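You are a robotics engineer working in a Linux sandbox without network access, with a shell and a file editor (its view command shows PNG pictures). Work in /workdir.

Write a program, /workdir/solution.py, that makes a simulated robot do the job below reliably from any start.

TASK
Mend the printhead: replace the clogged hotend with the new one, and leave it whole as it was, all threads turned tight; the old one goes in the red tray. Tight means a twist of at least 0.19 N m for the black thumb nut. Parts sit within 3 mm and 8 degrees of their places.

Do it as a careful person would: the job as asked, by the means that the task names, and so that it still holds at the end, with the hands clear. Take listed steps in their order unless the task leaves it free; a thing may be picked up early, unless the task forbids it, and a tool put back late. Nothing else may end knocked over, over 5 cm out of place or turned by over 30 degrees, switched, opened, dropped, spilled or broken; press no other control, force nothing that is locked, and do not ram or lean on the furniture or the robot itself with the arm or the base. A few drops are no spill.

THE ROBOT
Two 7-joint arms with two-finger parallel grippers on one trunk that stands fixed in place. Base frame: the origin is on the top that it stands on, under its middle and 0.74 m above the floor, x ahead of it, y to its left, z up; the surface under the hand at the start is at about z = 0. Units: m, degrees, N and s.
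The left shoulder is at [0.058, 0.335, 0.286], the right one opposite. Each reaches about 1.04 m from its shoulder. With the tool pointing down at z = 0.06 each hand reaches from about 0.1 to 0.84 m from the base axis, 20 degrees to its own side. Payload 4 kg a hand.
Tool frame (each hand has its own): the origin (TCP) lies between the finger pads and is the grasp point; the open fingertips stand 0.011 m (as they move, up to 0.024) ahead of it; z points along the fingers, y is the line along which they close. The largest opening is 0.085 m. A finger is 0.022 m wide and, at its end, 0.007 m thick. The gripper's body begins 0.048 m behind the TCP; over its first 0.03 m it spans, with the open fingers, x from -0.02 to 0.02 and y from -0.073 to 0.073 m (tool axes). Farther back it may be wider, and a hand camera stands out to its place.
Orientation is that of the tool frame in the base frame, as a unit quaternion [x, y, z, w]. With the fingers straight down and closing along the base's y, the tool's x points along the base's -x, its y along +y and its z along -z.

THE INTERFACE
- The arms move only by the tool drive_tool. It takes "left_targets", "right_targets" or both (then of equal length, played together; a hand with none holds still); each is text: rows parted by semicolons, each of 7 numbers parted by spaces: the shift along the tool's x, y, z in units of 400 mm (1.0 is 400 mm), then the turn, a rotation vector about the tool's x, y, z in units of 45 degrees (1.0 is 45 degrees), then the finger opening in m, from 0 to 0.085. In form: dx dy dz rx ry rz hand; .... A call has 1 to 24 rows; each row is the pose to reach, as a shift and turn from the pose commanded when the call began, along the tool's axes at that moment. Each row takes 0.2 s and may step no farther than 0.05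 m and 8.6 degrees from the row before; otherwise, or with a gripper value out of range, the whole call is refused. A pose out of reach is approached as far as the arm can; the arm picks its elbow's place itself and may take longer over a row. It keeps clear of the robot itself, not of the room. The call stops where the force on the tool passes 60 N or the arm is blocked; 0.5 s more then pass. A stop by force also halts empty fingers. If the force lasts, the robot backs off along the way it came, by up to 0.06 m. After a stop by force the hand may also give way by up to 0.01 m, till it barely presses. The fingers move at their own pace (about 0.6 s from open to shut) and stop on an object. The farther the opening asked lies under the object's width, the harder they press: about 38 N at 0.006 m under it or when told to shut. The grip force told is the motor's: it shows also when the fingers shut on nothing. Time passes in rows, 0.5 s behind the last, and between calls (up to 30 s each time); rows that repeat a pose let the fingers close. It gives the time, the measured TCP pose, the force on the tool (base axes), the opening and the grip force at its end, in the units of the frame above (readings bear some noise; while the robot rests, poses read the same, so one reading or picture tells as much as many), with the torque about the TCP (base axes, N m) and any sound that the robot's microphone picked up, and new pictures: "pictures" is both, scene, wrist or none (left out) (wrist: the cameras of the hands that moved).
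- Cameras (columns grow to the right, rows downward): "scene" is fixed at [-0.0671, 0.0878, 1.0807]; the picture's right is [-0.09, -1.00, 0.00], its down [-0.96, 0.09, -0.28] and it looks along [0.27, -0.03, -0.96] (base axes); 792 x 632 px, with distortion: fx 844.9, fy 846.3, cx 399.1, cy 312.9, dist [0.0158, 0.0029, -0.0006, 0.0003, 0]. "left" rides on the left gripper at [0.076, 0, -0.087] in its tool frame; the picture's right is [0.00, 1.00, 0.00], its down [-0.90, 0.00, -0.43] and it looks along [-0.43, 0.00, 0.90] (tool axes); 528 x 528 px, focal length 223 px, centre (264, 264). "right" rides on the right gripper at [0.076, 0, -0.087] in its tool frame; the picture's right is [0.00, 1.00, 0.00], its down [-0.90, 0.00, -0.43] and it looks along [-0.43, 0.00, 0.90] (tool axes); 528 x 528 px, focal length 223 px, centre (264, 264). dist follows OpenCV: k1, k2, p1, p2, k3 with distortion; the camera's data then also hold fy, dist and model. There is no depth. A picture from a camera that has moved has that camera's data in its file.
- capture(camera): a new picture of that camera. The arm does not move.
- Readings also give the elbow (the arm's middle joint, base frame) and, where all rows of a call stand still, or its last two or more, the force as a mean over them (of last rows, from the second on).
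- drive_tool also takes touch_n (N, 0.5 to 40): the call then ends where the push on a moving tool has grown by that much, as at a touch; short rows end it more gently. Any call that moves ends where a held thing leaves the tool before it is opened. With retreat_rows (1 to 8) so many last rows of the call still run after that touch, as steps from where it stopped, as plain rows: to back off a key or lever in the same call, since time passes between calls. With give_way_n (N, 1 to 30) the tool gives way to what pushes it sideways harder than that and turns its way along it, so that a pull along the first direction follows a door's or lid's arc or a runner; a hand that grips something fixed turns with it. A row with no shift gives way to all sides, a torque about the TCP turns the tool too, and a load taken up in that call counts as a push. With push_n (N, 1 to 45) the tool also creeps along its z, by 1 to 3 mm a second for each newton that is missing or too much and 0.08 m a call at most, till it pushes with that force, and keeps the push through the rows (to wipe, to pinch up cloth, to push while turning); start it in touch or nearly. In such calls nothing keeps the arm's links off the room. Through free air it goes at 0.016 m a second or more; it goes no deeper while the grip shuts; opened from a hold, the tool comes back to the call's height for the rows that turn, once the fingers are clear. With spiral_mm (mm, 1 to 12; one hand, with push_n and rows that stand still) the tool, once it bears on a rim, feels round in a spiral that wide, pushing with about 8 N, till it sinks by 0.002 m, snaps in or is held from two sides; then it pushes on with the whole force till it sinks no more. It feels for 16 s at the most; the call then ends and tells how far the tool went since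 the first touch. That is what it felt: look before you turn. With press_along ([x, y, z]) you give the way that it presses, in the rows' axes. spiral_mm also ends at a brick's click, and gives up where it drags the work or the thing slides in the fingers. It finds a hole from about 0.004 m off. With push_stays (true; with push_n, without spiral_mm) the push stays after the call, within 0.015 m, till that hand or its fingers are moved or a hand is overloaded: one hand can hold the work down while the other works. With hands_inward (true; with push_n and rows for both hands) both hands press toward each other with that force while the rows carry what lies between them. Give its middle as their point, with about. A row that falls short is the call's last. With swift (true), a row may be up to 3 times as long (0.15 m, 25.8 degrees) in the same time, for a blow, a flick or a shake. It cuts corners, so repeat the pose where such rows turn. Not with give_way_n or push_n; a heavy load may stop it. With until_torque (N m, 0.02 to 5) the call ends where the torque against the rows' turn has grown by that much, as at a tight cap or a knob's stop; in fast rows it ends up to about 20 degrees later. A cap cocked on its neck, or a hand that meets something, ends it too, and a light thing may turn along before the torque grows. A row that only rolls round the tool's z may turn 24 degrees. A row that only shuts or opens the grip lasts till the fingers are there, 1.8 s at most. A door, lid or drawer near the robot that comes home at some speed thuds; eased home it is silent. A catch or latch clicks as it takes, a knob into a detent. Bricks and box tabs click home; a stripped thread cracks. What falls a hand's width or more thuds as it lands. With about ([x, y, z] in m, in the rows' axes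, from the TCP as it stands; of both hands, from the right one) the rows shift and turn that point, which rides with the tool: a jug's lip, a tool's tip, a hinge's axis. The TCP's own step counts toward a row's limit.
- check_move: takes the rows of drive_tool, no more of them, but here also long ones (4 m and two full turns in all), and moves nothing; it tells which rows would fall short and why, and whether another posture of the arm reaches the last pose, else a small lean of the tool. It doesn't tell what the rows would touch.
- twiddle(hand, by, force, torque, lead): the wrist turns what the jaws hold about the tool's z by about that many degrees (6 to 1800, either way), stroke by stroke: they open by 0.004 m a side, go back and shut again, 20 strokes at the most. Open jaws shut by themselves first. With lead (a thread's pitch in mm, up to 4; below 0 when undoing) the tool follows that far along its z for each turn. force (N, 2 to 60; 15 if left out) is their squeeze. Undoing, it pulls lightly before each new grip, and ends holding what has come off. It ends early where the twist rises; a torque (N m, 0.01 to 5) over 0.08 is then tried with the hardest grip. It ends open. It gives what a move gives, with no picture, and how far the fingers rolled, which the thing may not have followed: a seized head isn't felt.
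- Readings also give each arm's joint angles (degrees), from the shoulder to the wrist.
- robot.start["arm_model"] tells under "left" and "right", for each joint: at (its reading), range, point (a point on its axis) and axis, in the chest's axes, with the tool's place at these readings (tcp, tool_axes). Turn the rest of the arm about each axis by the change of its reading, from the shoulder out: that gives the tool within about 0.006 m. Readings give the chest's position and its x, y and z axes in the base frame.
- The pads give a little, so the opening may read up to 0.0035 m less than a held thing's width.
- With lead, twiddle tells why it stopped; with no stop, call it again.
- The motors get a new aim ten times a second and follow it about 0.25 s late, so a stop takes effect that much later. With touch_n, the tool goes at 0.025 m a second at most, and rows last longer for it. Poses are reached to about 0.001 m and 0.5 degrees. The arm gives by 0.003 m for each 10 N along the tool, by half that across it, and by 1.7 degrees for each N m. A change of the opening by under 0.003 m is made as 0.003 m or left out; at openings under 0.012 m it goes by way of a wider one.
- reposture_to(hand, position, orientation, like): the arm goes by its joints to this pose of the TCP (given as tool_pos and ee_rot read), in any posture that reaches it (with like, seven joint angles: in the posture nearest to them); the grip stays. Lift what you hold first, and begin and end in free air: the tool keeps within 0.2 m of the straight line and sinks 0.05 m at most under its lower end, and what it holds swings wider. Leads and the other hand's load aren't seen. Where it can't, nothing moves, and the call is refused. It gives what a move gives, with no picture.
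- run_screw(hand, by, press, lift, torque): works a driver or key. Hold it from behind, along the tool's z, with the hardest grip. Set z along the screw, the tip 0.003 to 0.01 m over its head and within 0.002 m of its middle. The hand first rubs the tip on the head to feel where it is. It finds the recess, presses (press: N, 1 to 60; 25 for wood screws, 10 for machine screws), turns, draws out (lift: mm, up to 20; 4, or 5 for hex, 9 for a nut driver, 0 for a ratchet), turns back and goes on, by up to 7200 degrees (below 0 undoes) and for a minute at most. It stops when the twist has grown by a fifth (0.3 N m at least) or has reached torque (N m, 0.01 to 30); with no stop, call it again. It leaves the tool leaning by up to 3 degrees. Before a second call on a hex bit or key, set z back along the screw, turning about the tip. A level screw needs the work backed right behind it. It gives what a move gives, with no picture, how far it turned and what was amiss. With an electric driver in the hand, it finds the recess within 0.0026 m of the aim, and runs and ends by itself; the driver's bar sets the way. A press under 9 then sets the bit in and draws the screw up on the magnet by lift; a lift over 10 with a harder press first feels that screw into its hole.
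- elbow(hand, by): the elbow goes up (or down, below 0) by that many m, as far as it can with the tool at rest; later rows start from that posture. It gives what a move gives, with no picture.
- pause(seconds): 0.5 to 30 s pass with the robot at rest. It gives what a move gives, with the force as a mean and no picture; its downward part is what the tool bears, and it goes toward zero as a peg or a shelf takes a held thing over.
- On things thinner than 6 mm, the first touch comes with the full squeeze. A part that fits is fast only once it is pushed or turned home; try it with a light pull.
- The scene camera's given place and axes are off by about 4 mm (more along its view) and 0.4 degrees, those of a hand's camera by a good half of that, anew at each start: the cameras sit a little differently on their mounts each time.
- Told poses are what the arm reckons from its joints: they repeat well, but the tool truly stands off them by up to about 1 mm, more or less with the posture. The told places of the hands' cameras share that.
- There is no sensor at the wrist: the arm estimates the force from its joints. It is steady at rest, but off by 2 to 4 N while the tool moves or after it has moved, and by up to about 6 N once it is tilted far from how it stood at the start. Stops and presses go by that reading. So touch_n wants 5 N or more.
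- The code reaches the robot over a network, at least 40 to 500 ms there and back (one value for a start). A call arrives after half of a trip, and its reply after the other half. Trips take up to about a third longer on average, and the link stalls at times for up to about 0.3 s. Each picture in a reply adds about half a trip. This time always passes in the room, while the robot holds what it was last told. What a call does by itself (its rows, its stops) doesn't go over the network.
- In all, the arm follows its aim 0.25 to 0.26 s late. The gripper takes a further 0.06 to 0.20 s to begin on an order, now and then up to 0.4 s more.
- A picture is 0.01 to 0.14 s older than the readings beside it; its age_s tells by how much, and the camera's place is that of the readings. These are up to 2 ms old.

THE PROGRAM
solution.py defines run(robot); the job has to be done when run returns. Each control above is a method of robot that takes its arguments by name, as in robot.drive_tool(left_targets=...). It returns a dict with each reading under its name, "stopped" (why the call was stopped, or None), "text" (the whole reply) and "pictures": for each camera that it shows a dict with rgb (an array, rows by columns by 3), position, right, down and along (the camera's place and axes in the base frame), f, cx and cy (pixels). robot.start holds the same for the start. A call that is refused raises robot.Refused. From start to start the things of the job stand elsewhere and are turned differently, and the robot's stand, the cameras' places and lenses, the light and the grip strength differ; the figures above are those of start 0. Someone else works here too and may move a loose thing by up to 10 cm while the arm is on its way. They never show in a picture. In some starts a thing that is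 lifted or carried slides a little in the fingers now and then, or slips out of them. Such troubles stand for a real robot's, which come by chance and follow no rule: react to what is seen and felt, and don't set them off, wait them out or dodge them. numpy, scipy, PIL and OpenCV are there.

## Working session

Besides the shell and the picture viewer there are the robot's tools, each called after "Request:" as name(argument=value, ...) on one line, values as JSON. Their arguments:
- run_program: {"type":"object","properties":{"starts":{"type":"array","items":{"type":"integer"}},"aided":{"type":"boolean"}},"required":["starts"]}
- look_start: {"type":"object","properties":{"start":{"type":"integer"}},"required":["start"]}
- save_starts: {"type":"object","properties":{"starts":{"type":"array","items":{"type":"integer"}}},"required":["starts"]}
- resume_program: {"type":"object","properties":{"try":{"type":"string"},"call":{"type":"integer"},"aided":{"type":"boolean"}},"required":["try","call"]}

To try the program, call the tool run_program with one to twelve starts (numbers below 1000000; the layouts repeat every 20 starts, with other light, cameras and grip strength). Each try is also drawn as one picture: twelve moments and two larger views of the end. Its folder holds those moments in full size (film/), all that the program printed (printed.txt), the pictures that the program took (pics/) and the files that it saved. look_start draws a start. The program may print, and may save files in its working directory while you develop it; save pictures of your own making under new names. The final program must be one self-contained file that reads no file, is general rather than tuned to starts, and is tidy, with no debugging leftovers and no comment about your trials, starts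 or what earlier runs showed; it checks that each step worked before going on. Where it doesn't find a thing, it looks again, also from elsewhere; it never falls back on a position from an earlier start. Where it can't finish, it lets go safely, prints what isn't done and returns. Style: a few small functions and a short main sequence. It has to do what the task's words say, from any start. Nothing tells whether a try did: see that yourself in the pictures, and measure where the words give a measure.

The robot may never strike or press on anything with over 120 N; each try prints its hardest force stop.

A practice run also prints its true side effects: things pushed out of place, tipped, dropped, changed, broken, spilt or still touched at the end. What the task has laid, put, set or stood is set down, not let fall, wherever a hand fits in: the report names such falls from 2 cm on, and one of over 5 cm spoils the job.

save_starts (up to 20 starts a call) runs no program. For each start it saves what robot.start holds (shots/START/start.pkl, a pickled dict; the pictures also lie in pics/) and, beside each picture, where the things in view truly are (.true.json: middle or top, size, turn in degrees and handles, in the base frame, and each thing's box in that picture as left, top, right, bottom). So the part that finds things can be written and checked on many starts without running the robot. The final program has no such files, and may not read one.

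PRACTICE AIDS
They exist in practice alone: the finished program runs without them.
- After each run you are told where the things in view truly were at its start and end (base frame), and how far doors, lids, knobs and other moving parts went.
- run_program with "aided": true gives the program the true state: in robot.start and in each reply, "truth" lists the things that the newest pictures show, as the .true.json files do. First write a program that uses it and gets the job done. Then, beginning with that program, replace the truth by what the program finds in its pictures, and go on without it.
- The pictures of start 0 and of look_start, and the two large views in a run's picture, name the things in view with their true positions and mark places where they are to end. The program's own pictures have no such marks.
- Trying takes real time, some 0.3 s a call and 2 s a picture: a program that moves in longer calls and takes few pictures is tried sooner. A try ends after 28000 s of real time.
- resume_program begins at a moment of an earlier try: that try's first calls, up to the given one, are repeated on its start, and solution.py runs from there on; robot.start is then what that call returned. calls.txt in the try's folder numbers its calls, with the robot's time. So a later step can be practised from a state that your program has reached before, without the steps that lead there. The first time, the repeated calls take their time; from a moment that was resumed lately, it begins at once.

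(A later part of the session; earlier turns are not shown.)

View /workdir/v/m0.png

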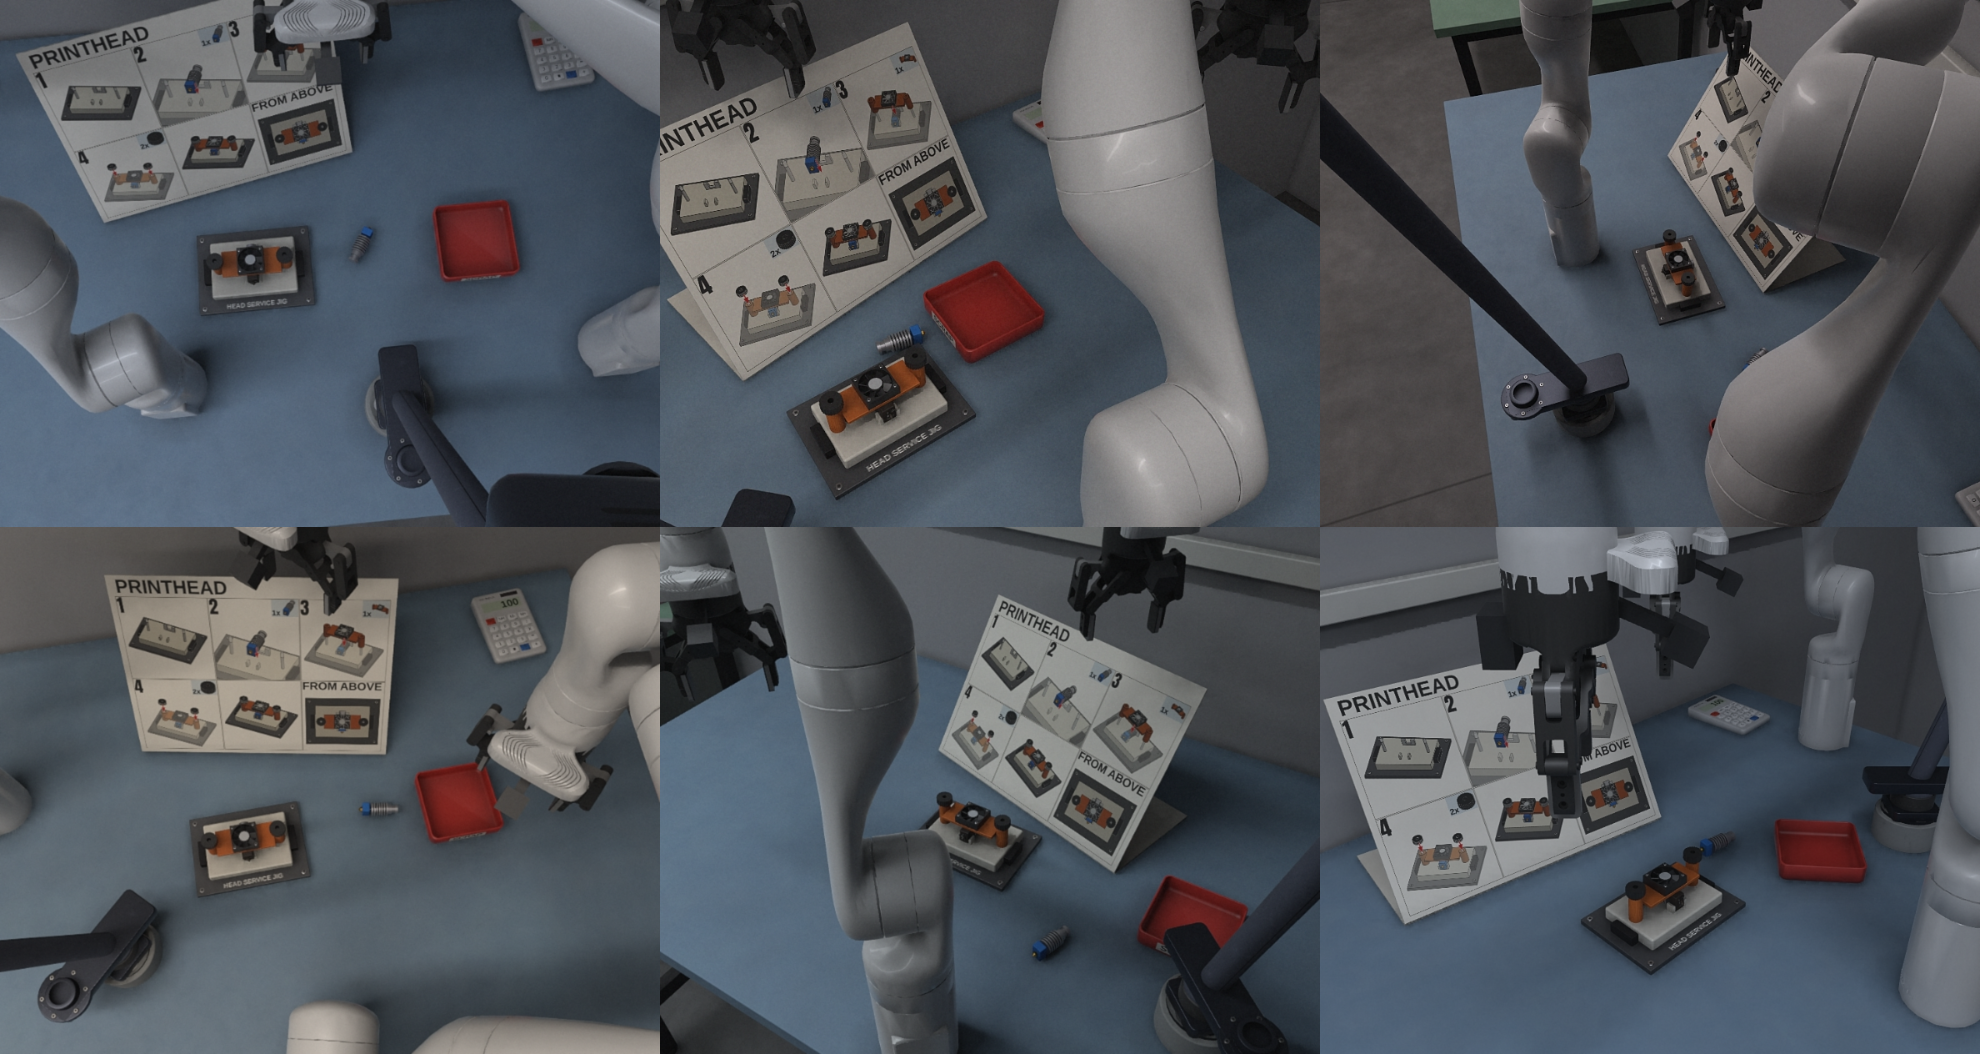

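View /workdir/v/m6.png

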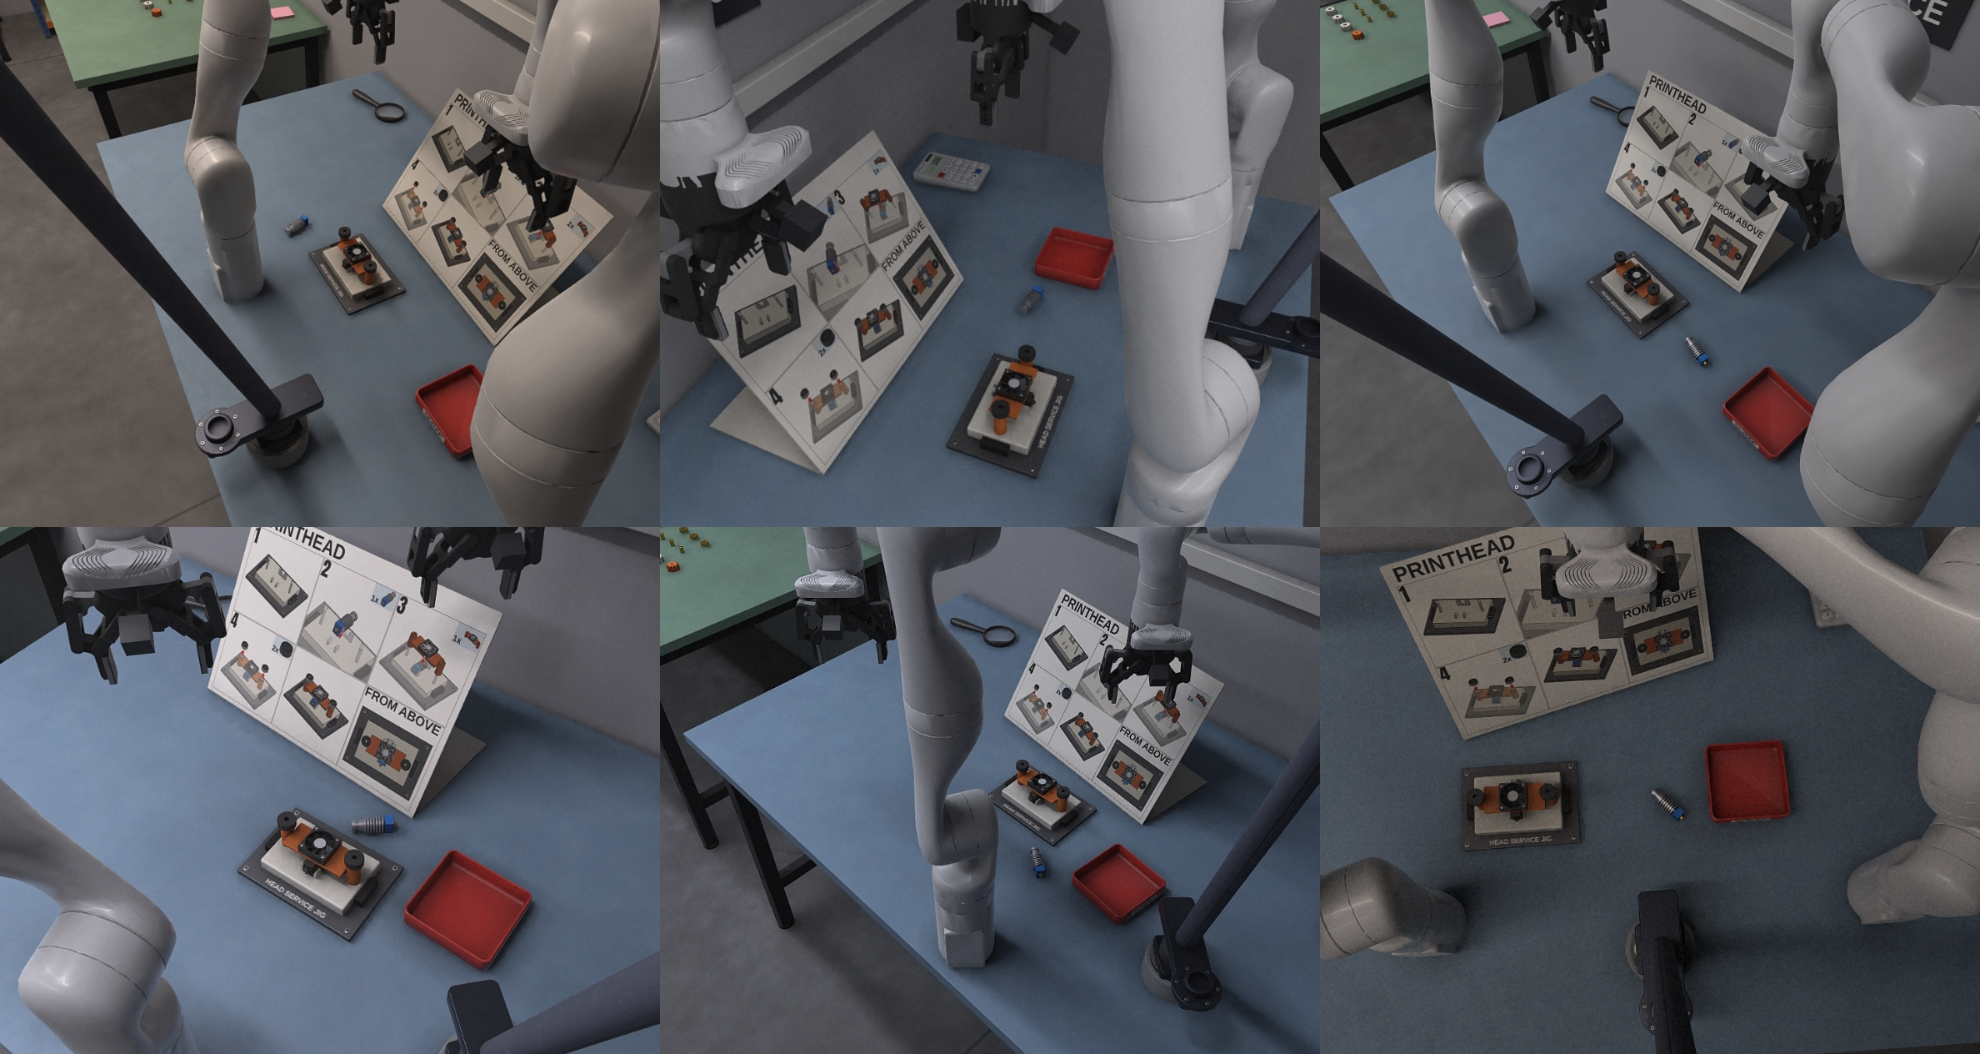

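View /workdir/v/m12.png

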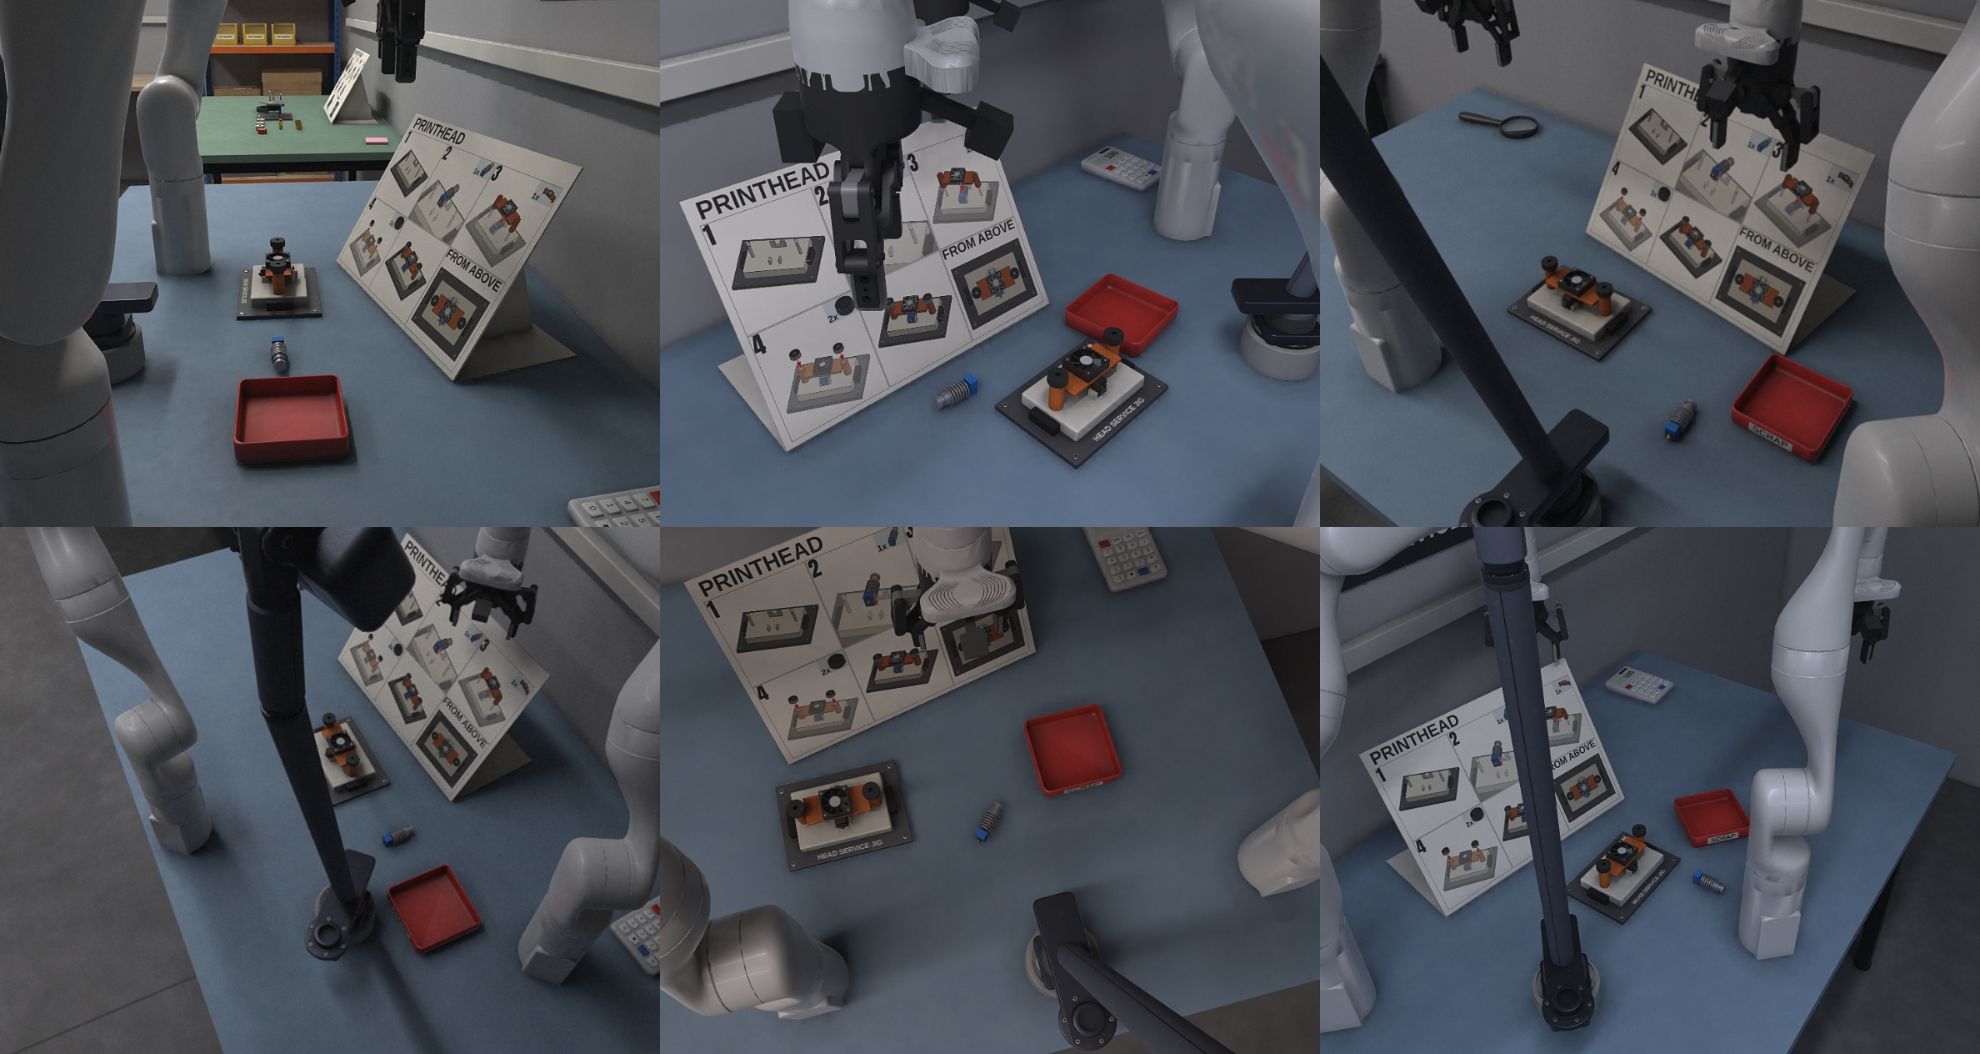

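```bash
cd /workdir; python3 -c "
import cv2,numpy as np
i=cv2.imread('shots/1/pics/000_scene.png')
a=cv2.resize(i[20:460,0:400],None,fx=3,fy=3,interpolation=cv2.INTER_CUBIC)
cv2.imwrite('v/a.png',np.clip(a*1.5,0,255).astype('uint8'))
a=cv2.resize(i[370:610,140:400],None,fx=4,fy=4,interpolation=cv2.INTER_CUBIC)
cv2.imwrite('v/b.png',np.clip(a*1.7,0,255).astype('uint8'))
"
```

```text
(no output)
```

View /workdir/v/a.png

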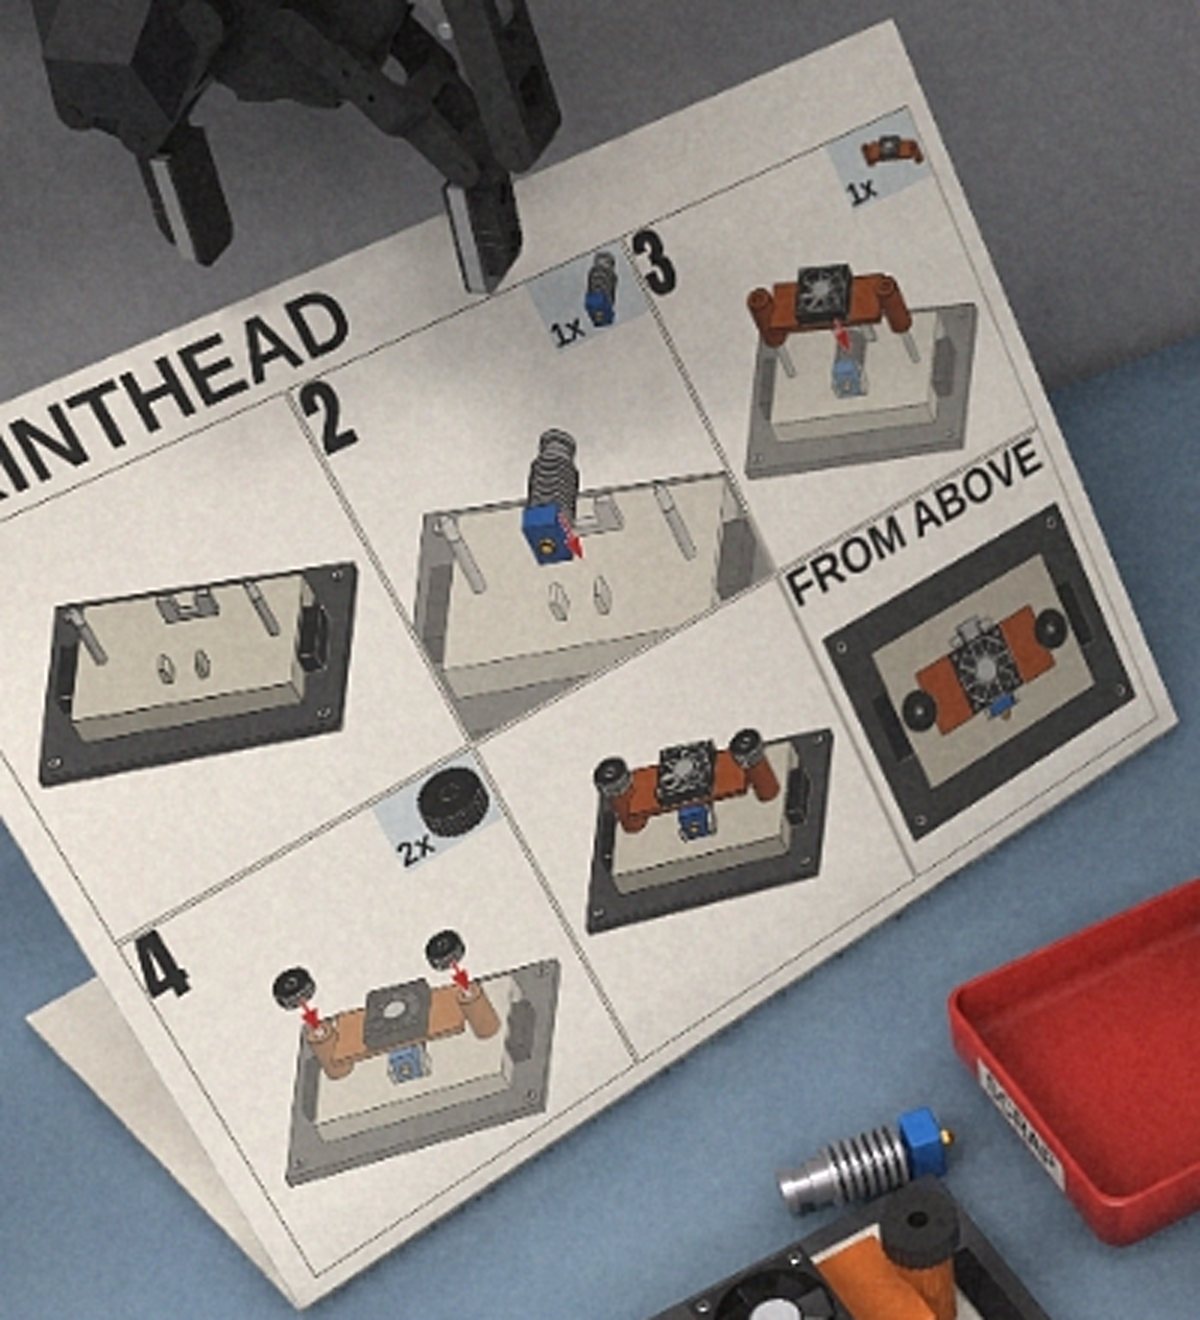

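View /workdir/v/b.png

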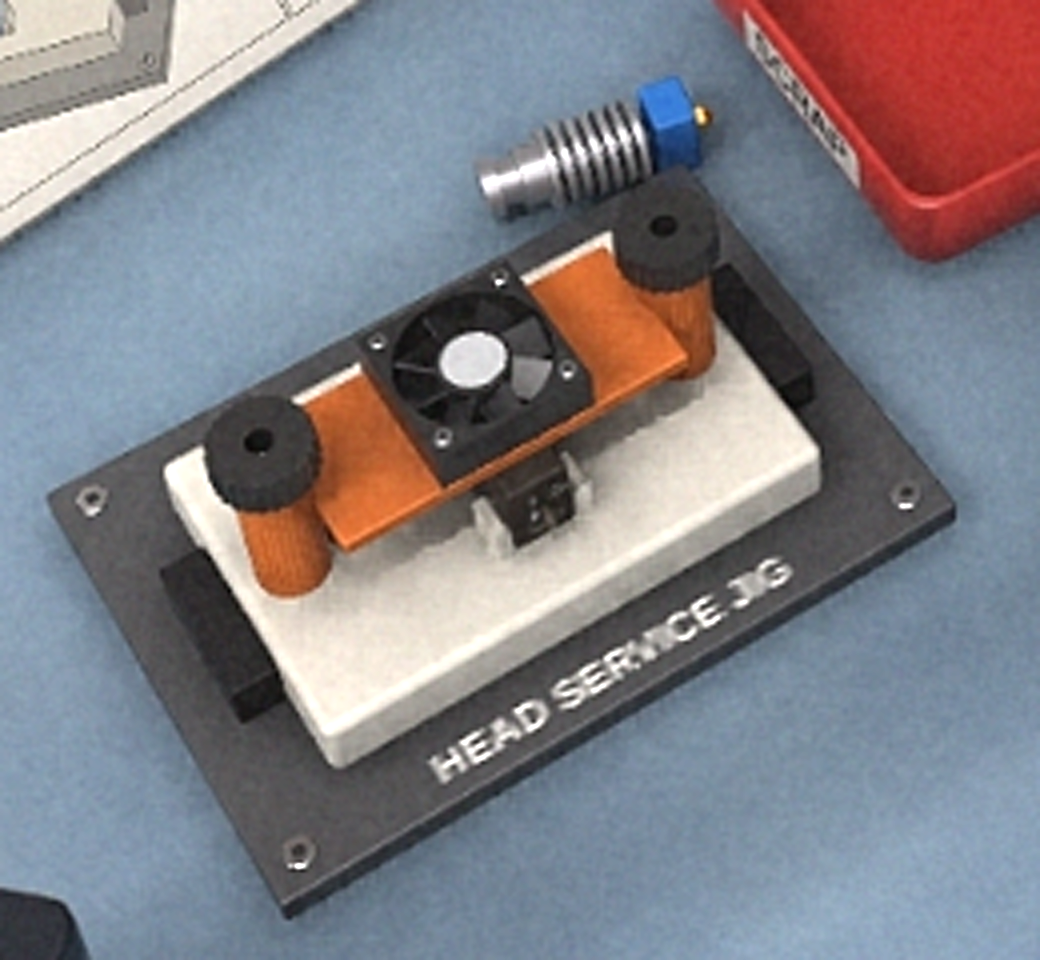

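```bash
cd /workdir; mkdir -p dev; cat > dev/lib0.py <<'E'
import numpy as np, cv2, pickle
from scipy.spatial.transform import Rotation as Rot
def down(yaw):
    return Rot.from_euler('z',yaw,degrees=True)*Rot.from_quat([0,1,0,0])
class Arm:
    def __init__(s,robot,hand):
        s.robot=robot; s.h=hand; s.r=robot.start; s.open=min(0.085,s.r[hand+'_grip_width']); s.n=0
    @property
    def p(s): return np.array(s.r[s.h+'_tool_pos'])
    @property
    def R(s): return Rot.from_quat(s.r[s.h+'_ee_rot'])
    def log(s,tag=''):
        r=s.r;h=s.h
        extra=[l for l in r['text'].split('\n') if not l.startswith(('left_','right_','chest','t:'))]
        print(tag,'t',r['t'],'p',r[h+'_tool_pos'],'e',np.round((s.R*down(0).inv()).as_euler('xyz',degrees=True),1),'F',r[h+'_ft_force'],'T',r[h+'_wrist_torque'],'w',r[h+'_grip_width'],r[h+'_grasp_force'],'j7',r[h+'_joint angles'][6],extra)
    def move(s,p=None,R=None,w=None,step=0.045,hold=0,**kw):
        p=s.p if p is None else np.array(p,float); R=s.R if R is None else R
        if w is not None: s.open=w
        d=s.R.inv().apply(p-s.p); rv=(s.R.inv()*R).as_rotvec(degrees=True)
        n=int(max(1,np.ceil(np.linalg.norm(d)/step),np.ceil(np.linalg.norm(rv)/8)))
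        n=min(n,24-hold)
        rows=[np.r_[d*k/n/0.4,rv*k/n/45,s.open] for k in list(range(1,n+1))+[n]*hold]
        return s.rows(rows,**kw)
    def rows(s,rows,**kw):
        s.r=s.robot.drive_tool(**{s.h+'_targets':'; '.join(' '.join('%.6f'%v for v in r) for r in rows)},**kw)
        return s.r
    def grip(s,w,n=1,**kw):
        s.open=w
        return s.rows([[0,0,0,0,0,0,w]]*n,**kw)
    def snap(s,cam=None):
        r=s.robot.capture(camera=cam or s.h)
        return r
def truth(r,name):
    t=r['truth']
    if isinstance(t,dict): t=t.get('things',t)
    return [x for x in t if x['name']==name]
E
cat > dev/e1.py <<'E'
def run(robot):
    a=Arm(robot,'right')
    print(robot.start['truth'].__class__)
    c=np.array([0.23,0.2,0.069]); n1=np.array([0.23,0.148,0.069])
    a.move(c+[0,0,0.15],down(0)); a.log('hover'); r=a.snap(); print(r.keys(), r['text'])
    a.move(c+[0,0,0.06],down(0)); a.log('hover'); a.snap()
    a.move(c+[0,0,0.06],down(90)); a.log('hover'); a.snap()
    a.move(c+[0,0,0.06],down(179)); a.log('hover'); a.snap()
    a.move(n1+[0,0,0.04],down(90),w=0.045); a.log('hover'); a.snap()
    a.move(n1+[0,0,0.04],down(0),w=0.045); a.log('hover'); a.snap()
    a.move(n1+[0,0,0.014],down(0),step=0.01); a.log('at'); a.snap()
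    a.grip(0.021); a.log('grip'); a.snap(); a.snap('scene')
    for i in range(3):
        a.r=robot.twiddle(hand='right',by=-720,force=30,lead=-1.0,torque=0.6); a.log('tw'); r=a.snap(); print(truth(r,'black thumb nut'))
        if a.r['right_grip_width']<0.026: break
E
cat dev/lib0.py dev/e1.py > solution.py
```

```text
(no output)
```

Request:
run_program(starts=[0], aided=true)

```text
start 0: the program ran to its end; ended at 233 s after 23 calls; force stops 0; side effects: none; picture: runs/002_start0/film.png
truly, at the start (base frame, m): new hotend middle [0.254, 0.028, 0.011], turned 58.0 degrees; fan cover middle [0.23, 0.2, 0.046], turned -90.0 degrees; black thumb nut middle [0.23, 0.252, 0.069], turned -90.0 degrees; black thumb nut middle [0.23, 0.148, 0.069], turned -90.0 degrees; clogged hotend middle [0.229, 0.2, 0.037], turned -90.0 degrees; head scrap top [0.24, -0.15, 0.004], turned -90.0 degrees; leaflet middle [0.468, 0.251, 0.133], turned -79.0 degrees; magnifying glass middle [0.58, 0.72, 0.009], turned -75.0 degrees; red tray middle [0.24, -0.15, 0.014], turned -90.0 degrees
truly, at the end (base frame, m): new hotend middle [0.254, 0.028, 0.011], turned 58.0 degrees; fan cover middle [0.23, 0.2, 0.046], turned -90.0 degrees; black thumb nut middle [0.23, 0.252, 0.069], turned -90.0 degrees; black thumb nut middle [0.23, 0.148, 0.075], turned -86.0 degrees; clogged hotend middle [0.229, 0.2, 0.037], turned -90.0 degrees; head scrap top [0.24, -0.15, 0.004], turned -90.0 degrees; leaflet middle [0.468, 0.251, 0.133], turned -79.0 degrees; red tray middle [0.24, -0.15, 0.014], turned -90.0 degrees; magnifying glass middle [0.58, 0.72, 0.009], turned -75.0 degrees
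rn about the tool's z of: [360.0, -10.0]"]
hover t 9.2 p [0.2299, 0.2008, 0.1285] e [  0.2  -0.  114.5] F [-0.5, -1.5, 0.0] T [0.15, 0.04, 0.01] w 0.0853 0.0 j7 175.1 ['right hand out of reach, approached as far as the arm can: row 4 (row 4: joint 7 at its end (1 is at the shoulder); short by 0.0 m and 5.0 degrees)', "right joints allow a turn about the tool's z of: [360.0, 0.0]"]
hover t 11.0 p [0.2302, 0.147, 0.1098] e [-0.  -0.2 90.2] F [-0.7, 0.0, 0.4] T [-0.15, 0.01, -0.16] w 0.0452 0.0 j7 145.1 ["right joints allow a turn about the tool's z of: [360.0, -30.0]"]
hover t 14.3 p [0.2301, 0.1487, 0.1085] e [-0.3 -0.3 -0.1] F [0.5, -0.8, 0.5] T [0.07, 0.23, 0.06] w 0.0452 0.0 j7 56.4 ["right joints allow a turn about the tool's z of: [320.0, -120.0]"]
at t 16.0 p [0.2301, 0.1478, 0.0831] e [0.2 0.2 0. ] F [0.8, -0.9, 0.6] T [0.13, 0.14, -0.15] w 0.0452 0.0 j7 55.9 ["right joints allow a turn about the tool's z of: [320.0, -120.0]"]
grip t 17.4 p [0.2299, 0.1478, 0.0833] e [0.2 0.2 0. ] F [0.6, -0.3, 0.5] T [0.03, 0.06, -0.19] w 0.0248 17.4 j7 55.9 ["right joints allow a turn about the tool's z of: [320.0, -120.0]"]
tw t 89.4 p [0.2295, 0.1481, 0.0849] e [-0.3  0.5  0.5] F [0.0, 0.0, -1.5] T [-0.26, 0.24, -0.02] w 0.0376 0.0 j7 75.5 ['fingers rolled: -720.0', 'strokes: 6']
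[{'name': 'black thumb nut', 'centre': [0.23, 0.252, 0.069], 'size': [0.025, 0.025, 0.014], 'yaw': -90.0, 'tilt': 0, 'foot_top_z': [0.062, 0.076]}, {'name': 'black thumb nut', 'centre': [0.23, 0.148, 0.071], 'size': [0.025, 0.025, 0.014], 'yaw': -89.0, 'tilt': 0, 'foot_top_z': [0.064, 0.078]}]
tw t 161.2 p [0.2297, 0.1482, 0.0877] e [-0.5  0.3  1.1] F [-1.6, -1.4, -1.3] T [0.02, -0.23, 0.0] w 0.0376 0.0 j7 81.5 ['fingers rolled: -720.0', 'strokes: 6']
[{'name': 'black thumb nut', 'centre': [0.23, 0.252, 0.069], 'size': [0.025, 0.025, 0.014], 'yaw': -90.0, 'tilt': 0, 'foot_top_z': [0.062, 0.076]}, {'name': 'black thumb nut', 'centre': [0.23, 0.148, 0.073], 'size': [0.025, 0.025, 0.014], 'yaw': -87.0, 'tilt': 0, 'foot_top_z': [0.066, 0.08]}]
tw t 232.5 p [0.2293, 0.1479, 0.0907] e [-0.3  0.3  1.9] F [-0.7, 0.4, 2.0] T [-0.18, -0.17, 0.07] w 0.0376 0.0 j7 83.6 ['fingers rolled: -720.0', 'strokes: 6']
[{'name': 'black thumb nut', 'centre': [0.23, 0.252, 0.069], 'size': [0.025, 0.025, 0.014], 'yaw': -90.0, 'tilt': 0, 'foot_top_z': [0.062, 0.076]}, {'name': 'black thumb nut', 'centre': [0.23, 0.148, 0.075], 'size': [0.025, 0.025, 0.014], 'yaw': -86.0, 'tilt': 0, 'foot_top_z': [0.068, 0.082]}]
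```

```bash
cd /workdir; ls runs runs/002_start0 runs/002_start0/pics; head -c 2500 runs/002_start0/printed.txt; cut -c1-150 runs/002_start0/calls.txt | head -8
cat > mont.py <<'E'
import sys,cv2,numpy as np
# mont.py out cols scale files...
out=sys.argv[1]; cols=int(sys.argv[2]); sz=int(sys.argv[3]); fs=sys.argv[4:]
ims=[]
for f in fs:
    crop=None
    if ':' in f: f,c=f.split(':'); crop=list(map(int,c.split(',')))
    i=cv2.imread(f)
    if crop: i=i[crop[1]:crop[3],crop[0]:crop[2]]
    k=sz/max(i.shape[:2]); i=cv2.resize(i,None,fx=k,fy=k,interpolation=cv2.INTER_CUBIC if k>1 else cv2.INTER_AREA)
    i=(255*(i/255.)**0.7).astype('uint8')
    cv2.putText(i,f.split('/')[-1][:-4],(2,14),0,0.5,(0,255,255),1)
    ims.append(i)
H=max(i.shape[0] for i in ims);W=max(i.shape[1] for i in ims)
rows=(len(ims)+cols-1)//cols
M=np.zeros((rows*H,cols*W,3),'uint8')
for k,i in enumerate(ims): M[k//cols*H:k//cols*H+i.shape[0],k%cols*W:k%cols*W+i.shape[1]]=i
cv2.imwrite(out,M)
E
python3 mont.py v/a.png 4 480 $(ls runs/002_start0/pics/*.png | grep -v 000_ | head -12)
```

```text
runs:
002_start0

runs/002_start0:
calls.txt
film
film.png
pics
printed.txt
solution.py

runs/002_start0/pics:
000_left.json
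000_left.png
000_right.json
000_right.png
000_scene.json
000_scene.png
002_right.json
002_right.png
004_right.json
004_right.png
007_right.json
007_right.png
009_right.json
009_right.png
011_right.json
011_right.png
014_right.json
014_right.png
016_right.json
016_right.png
018_right.json
018_right.png
019_scene.json
019_scene.png
022_right.json
022_right.png
025_right.json
025_right.png
028_right.json
028_right.png
<class 'list'>
hover t 1.9 p [0.2294, 0.1999, 0.2188] e [-0.1 -0.1 -0.1] F [-1.6, 1.8, 0.9] T [-0.45, -0.1, -0.22] w 0.0853 0.0 j7 107.0 ["right joints allow a turn about the tool's z of: [310.0, -100.0]"]
dict_keys(['stopped', 'text', 'taken', 'truth', 'pictures']) taken
hover t 3.4 p [0.2307, 0.1999, 0.1295] e [0.1 0.  0. ] F [0.4, -1.2, -0.6] T [-0.17, 0.05, -0.06] w 0.0853 0.1 j7 106.5 ["right joints allow a turn about the tool's z of: [300.0, -100.0]"]
hover t 6.9 p [0.2299, 0.2003, 0.1289] e [ 0.1 -0.1 90. ] F [-1.7, 0.7, -1.3] T [-0.34, -0.04, -0.25] w 0.0853 0.0 j7 175.2 ["right joints allow a turn about the tool's z of: [360.0, -10.0]"]
hover t 9.2 p [0.2299, 0.2008, 0.1285] e [  0.2  -0.  114.5] F [-0.5, -1.5, 0.0] T [0.15, 0.04, 0.01] w 0.0853 0.0 j7 175.1 ['right hand out of reach, approached as far as the arm can: row 4 (row 4: joint 7 at its end (1 is at the shoulder); short by 0.0 m and 5.0 degrees)', "right joints allow a turn about the tool's z of: [360.0, 0.0]"]
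hover t 11.0 p [0.2302, 0.147, 0.1098] e [-0.  -0.2 90.2] F [-0.7, 0.0, 0.4] T [-0.15, 0.01, -0.16] w 0.0452 0.0 j7 145.1 ["right joints allow a turn about the tool's z of: [360.0, -30.0]"]
hover t 14.3 p [0.2301, 0.1487, 0.1085] e [-0.3 -0.3 -0.1] F [0.5, -0.8, 0.5] T [0.07, 0.23, 0.06] w 0.0452 0.0 j7 56.4 ["right joints allow a turn about the tool's z of: [320.0, -120.0]"]
at t 16.0 p [0.2301, 0.1478, 0.0831] e [0.2 0.2 0. ] F [0.8, -0.9, 0.6] T [0.13, 0.14, -0.15] w 0.0452 0.0 j7 55.9 ["right joints allow a turn about the tool's z of: [320.0, -120.0]"]
grip t 17.4 p [0.2299, 0.1478, 0.0833] e [0.2 0.2 0. ] F [0.6, -0.3, 0.5] T [0.03, 0.06, -0.19] w 0.0248 17.4 j7 55.9 ["right joints allow a turn about the tool's z of: [320.0, -120.0]"]
tw t 89.4 p [0.2295, 0.1481, 0.0849] e [-0.3  0.5  0.5] F [0.0, 0.0, -1.5] T [-0.26, 0.24, -0.02] w 0.0376 0.0 j7 75.5 ['fingers rolled: -720.0', 'strokes: 6']
[{'name': 'black thumb nut', 'centre': [0.23, 0.252, 0.069], 'size': [0.025, 0.025, 0.014], 'yaw': -90.0, 'tilt': 0, 'foot_top_z': [0.062, 0.076]}, {'name': 'black thumb nut', 'centre': [0.23, 0.148, 0.071], 'size': [0.025, 0.025, 0.014], 'yaw': -89.0, 'tilt': 0, 'foot_top_z': [0.064, 0.078]}]
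tw t 161.2 p [0.2297, 0.1482, 0.0877] e [-0.5  0.3  1.1] F [-1.6, -1.4, -1.3] T [0.02, -0.23, 0.0] w 0.0376 0.0 j7 81.5 ['fingers rolled: -720.0', 'strokes: 6']
[{'name': 'black thumb nut', 'centre': [0.23, 0.252, 0.069], 'size': [0.025, 0.025, 0.014], 'yaw': -90.0, 'tilt': 0, 'foot_top_z': [0.062, 1 1.9 s drive_tool
2 2.1 s capture
3 3.4 s drive_tool
4 3.7 s capture
5 6.9 s drive_tool
6 7.1 s capture
7 9.2 s drive_tool
8 9.4 s capture
```

View /workdir/v/a.png

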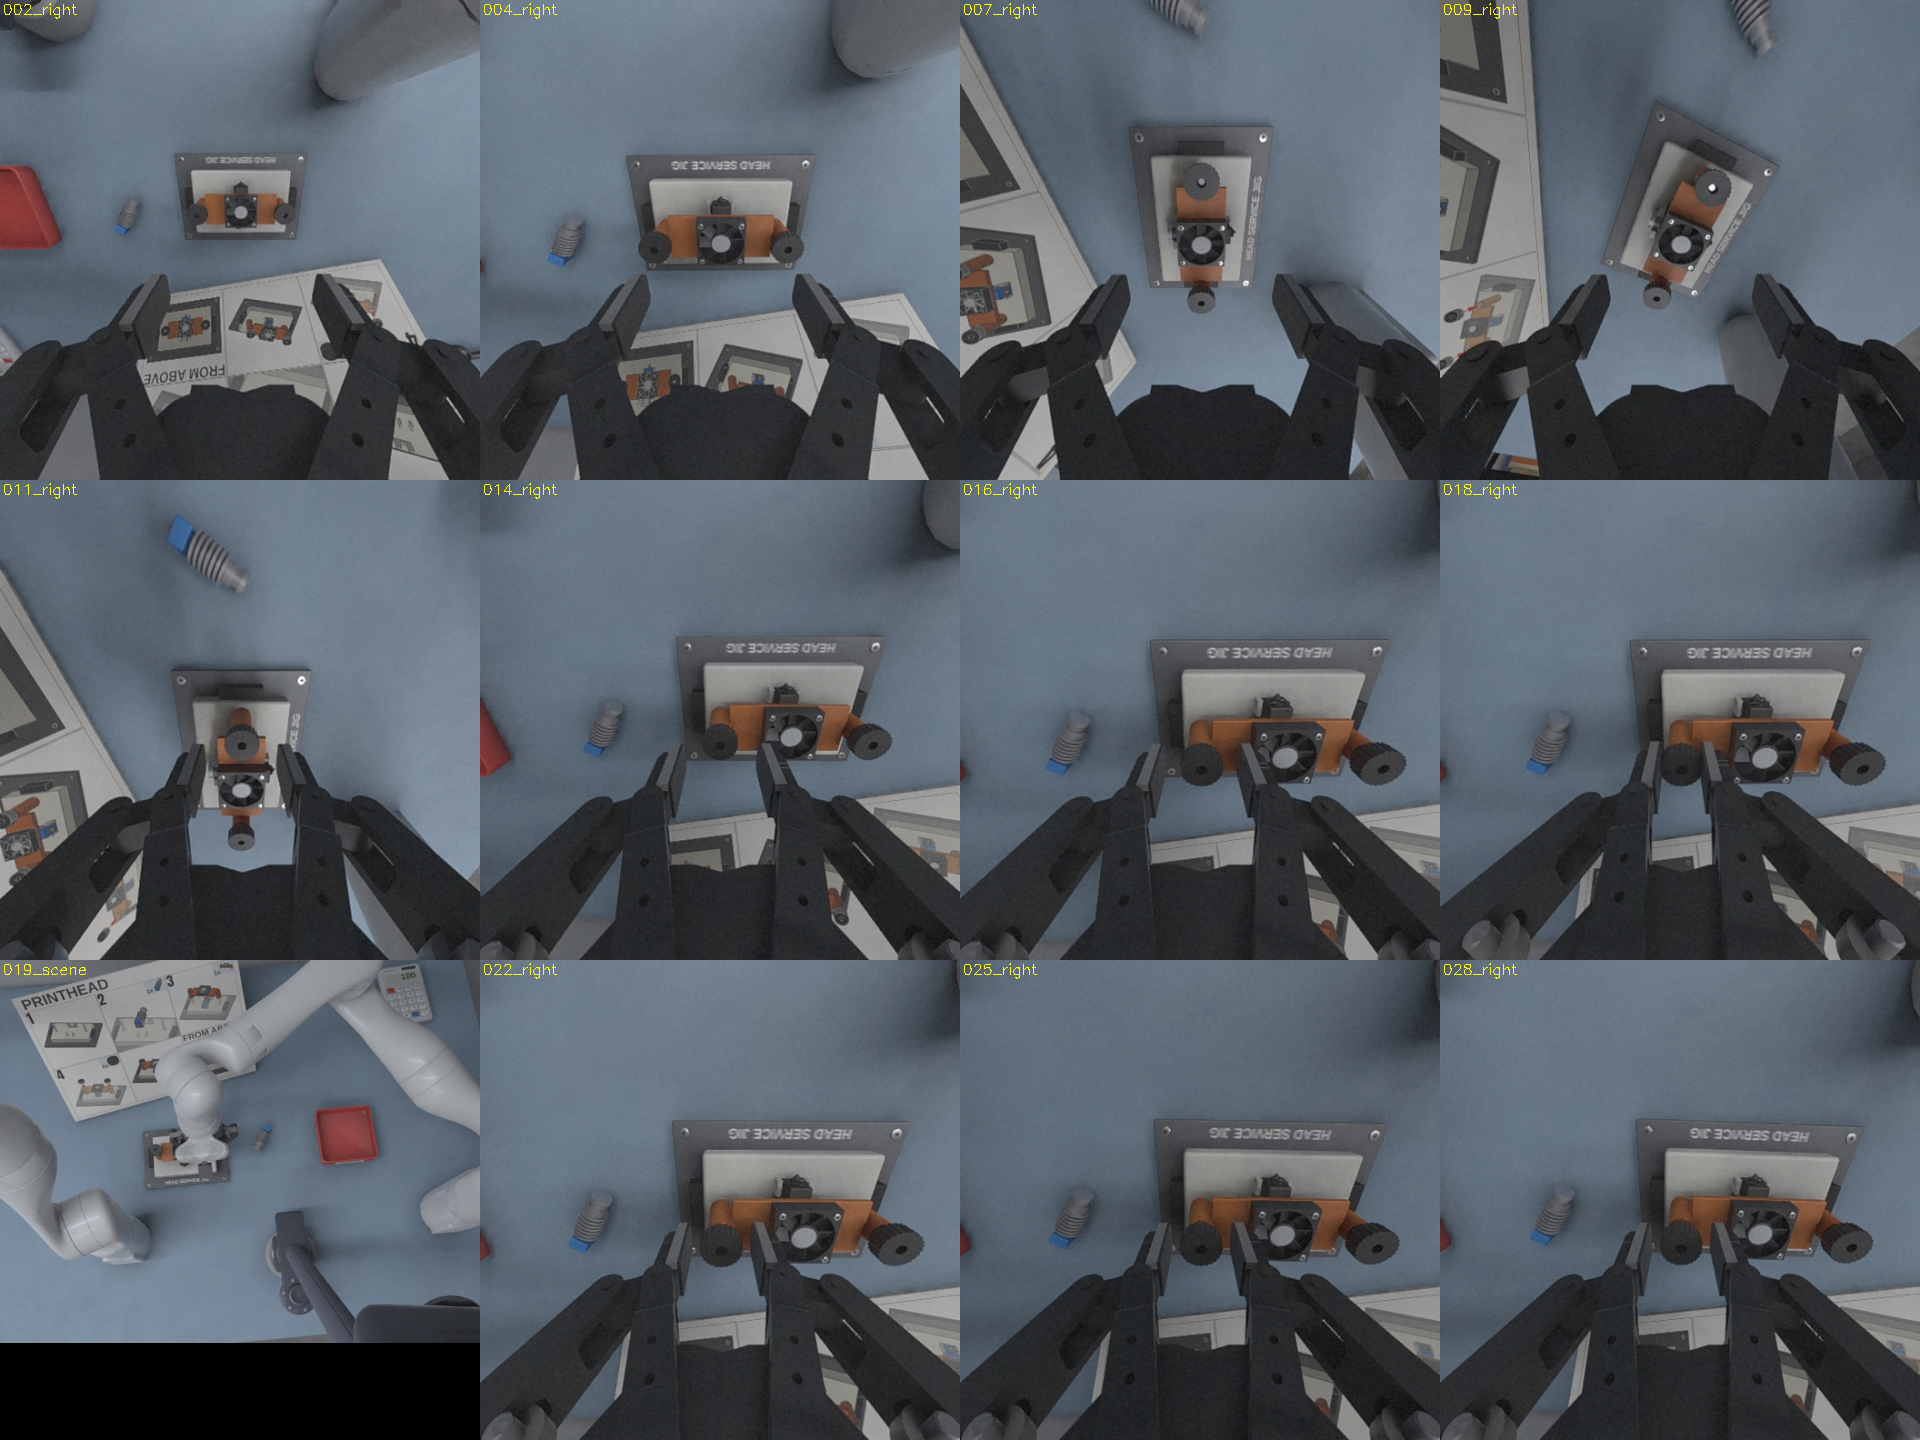

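```bash
cd /workdir; cat >> dev/lib0.py <<'E'
import builtins
def print(*a):
    with open('log.txt','a') as f: builtins.print(*a,file=f)
def tr(r,name): return [(x['centre'],x['yaw'],x['tilt']) for x in truth(r,name)]
E
cat > dev/e2.py <<'E'
def run(robot):
    a=Arm(robot,'right')
    c=np.array([0.23,0.2,0.069]); n1=np.array([0.23,0.148,0.069]); n2=np.array([0.23,0.252,0.069])
    for n,park in ((n1,[0.16,0.04]),(n2,[0.17,-0.03])):
        if n is n2:
            a.move(n+[0,0,0.05],down(0),w=0.045); a.log('hover')
            a.move(n+[0,0,0.014],down(0),step=0.01); a.log('at')
        for i in range(4):
            a.r=robot.twiddle(hand='right',by=-1800,force=30,lead=-1.0,torque=0.6); a.log('tw'); r=a.snap(); print(tr(r,'black thumb nut'))
            if a.r['right_grip_width']<0.027: break
        a.open=0.019
        a.move(a.p+[0,0,0.03],step=0.01); a.log('lift'); r=a.snap(); print(tr(r,'black thumb nut'))
        a.move(park+[a.p[2]],down(0)); a.log('over'); r=a.snap(); print(tr(r,'black thumb nut'))
        a.move(park+[0.04]); a.move(park+[0.015],step=0.002,touch_n=6); a.log('touch')
        a.grip(0.045); a.log('open'); a.move(park+[0.07]); r=a.snap(); print(tr(r,'black thumb nut'))
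        a.move(park+[0.13])
    a.move([0.23,0.2,0.13],down(90),w=0.065); a.log('hover'); a.snap()
    a.move([0.23,0.2,0.066],down(90),step=0.01,touch_n=10); a.log('at'); a.snap()
    a.grip(0.034); a.log('grip')
    a.move([0.23,0.2,0.14],step=0.01); a.log('lift'); r=a.snap(); print(tr(r,'fan cover')); a.snap('scene')
E
cat dev/lib0.py dev/e2.py > solution.py
```

```text
(no output)
```

Request:
resume_program(try="002_start0", call=23, aided=true)

```text
start 0: the program ran to its end; ended at 510 s after 38 calls; force stops 0; side effects: head cover is still touched; picture: runs/003_start0/film.png
truly, at the start (base frame, m): new hotend middle [0.254, 0.028, 0.011], turned 58.0 degrees; fan cover middle [0.23, 0.2, 0.046], turned -90.0 degrees; black thumb nut middle [0.23, 0.252, 0.069], turned -90.0 degrees; black thumb nut middle [0.23, 0.148, 0.069], turned -90.0 degrees; clogged hotend middle [0.229, 0.2, 0.037], turned -90.0 degrees; head scrap top [0.24, -0.15, 0.004], turned -90.0 degrees; leaflet middle [0.468, 0.251, 0.133], turned -79.0 degrees; magnifying glass middle [0.58, 0.72, 0.009], turned -75.0 degrees; red tray middle [0.24, -0.15, 0.014], turned -90.0 degrees
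truly, at the end (base frame, m): new hotend middle [0.254, 0.028, 0.011], turned 58.0 degrees; fan cover middle [0.233, 0.199, 0.114], turned -90.0 degrees; black thumb nut middle [0.168, -0.031, 0.007], turned -92.0 degrees; black thumb nut middle [0.16, 0.04, 0.007], turned 105.0 degrees; clogged hotend middle [0.229, 0.2, 0.037], turned -90.0 degrees; head scrap top [0.24, -0.15, 0.004], turned -90.0 degrees; leaflet middle [0.468, 0.251, 0.133], turned -79.0 degrees; red tray middle [0.24, -0.15, 0.014], turned -90.0 degrees; magnifying glass middle [0.58, 0.72, 0.009], turned -75.0 degrees
```

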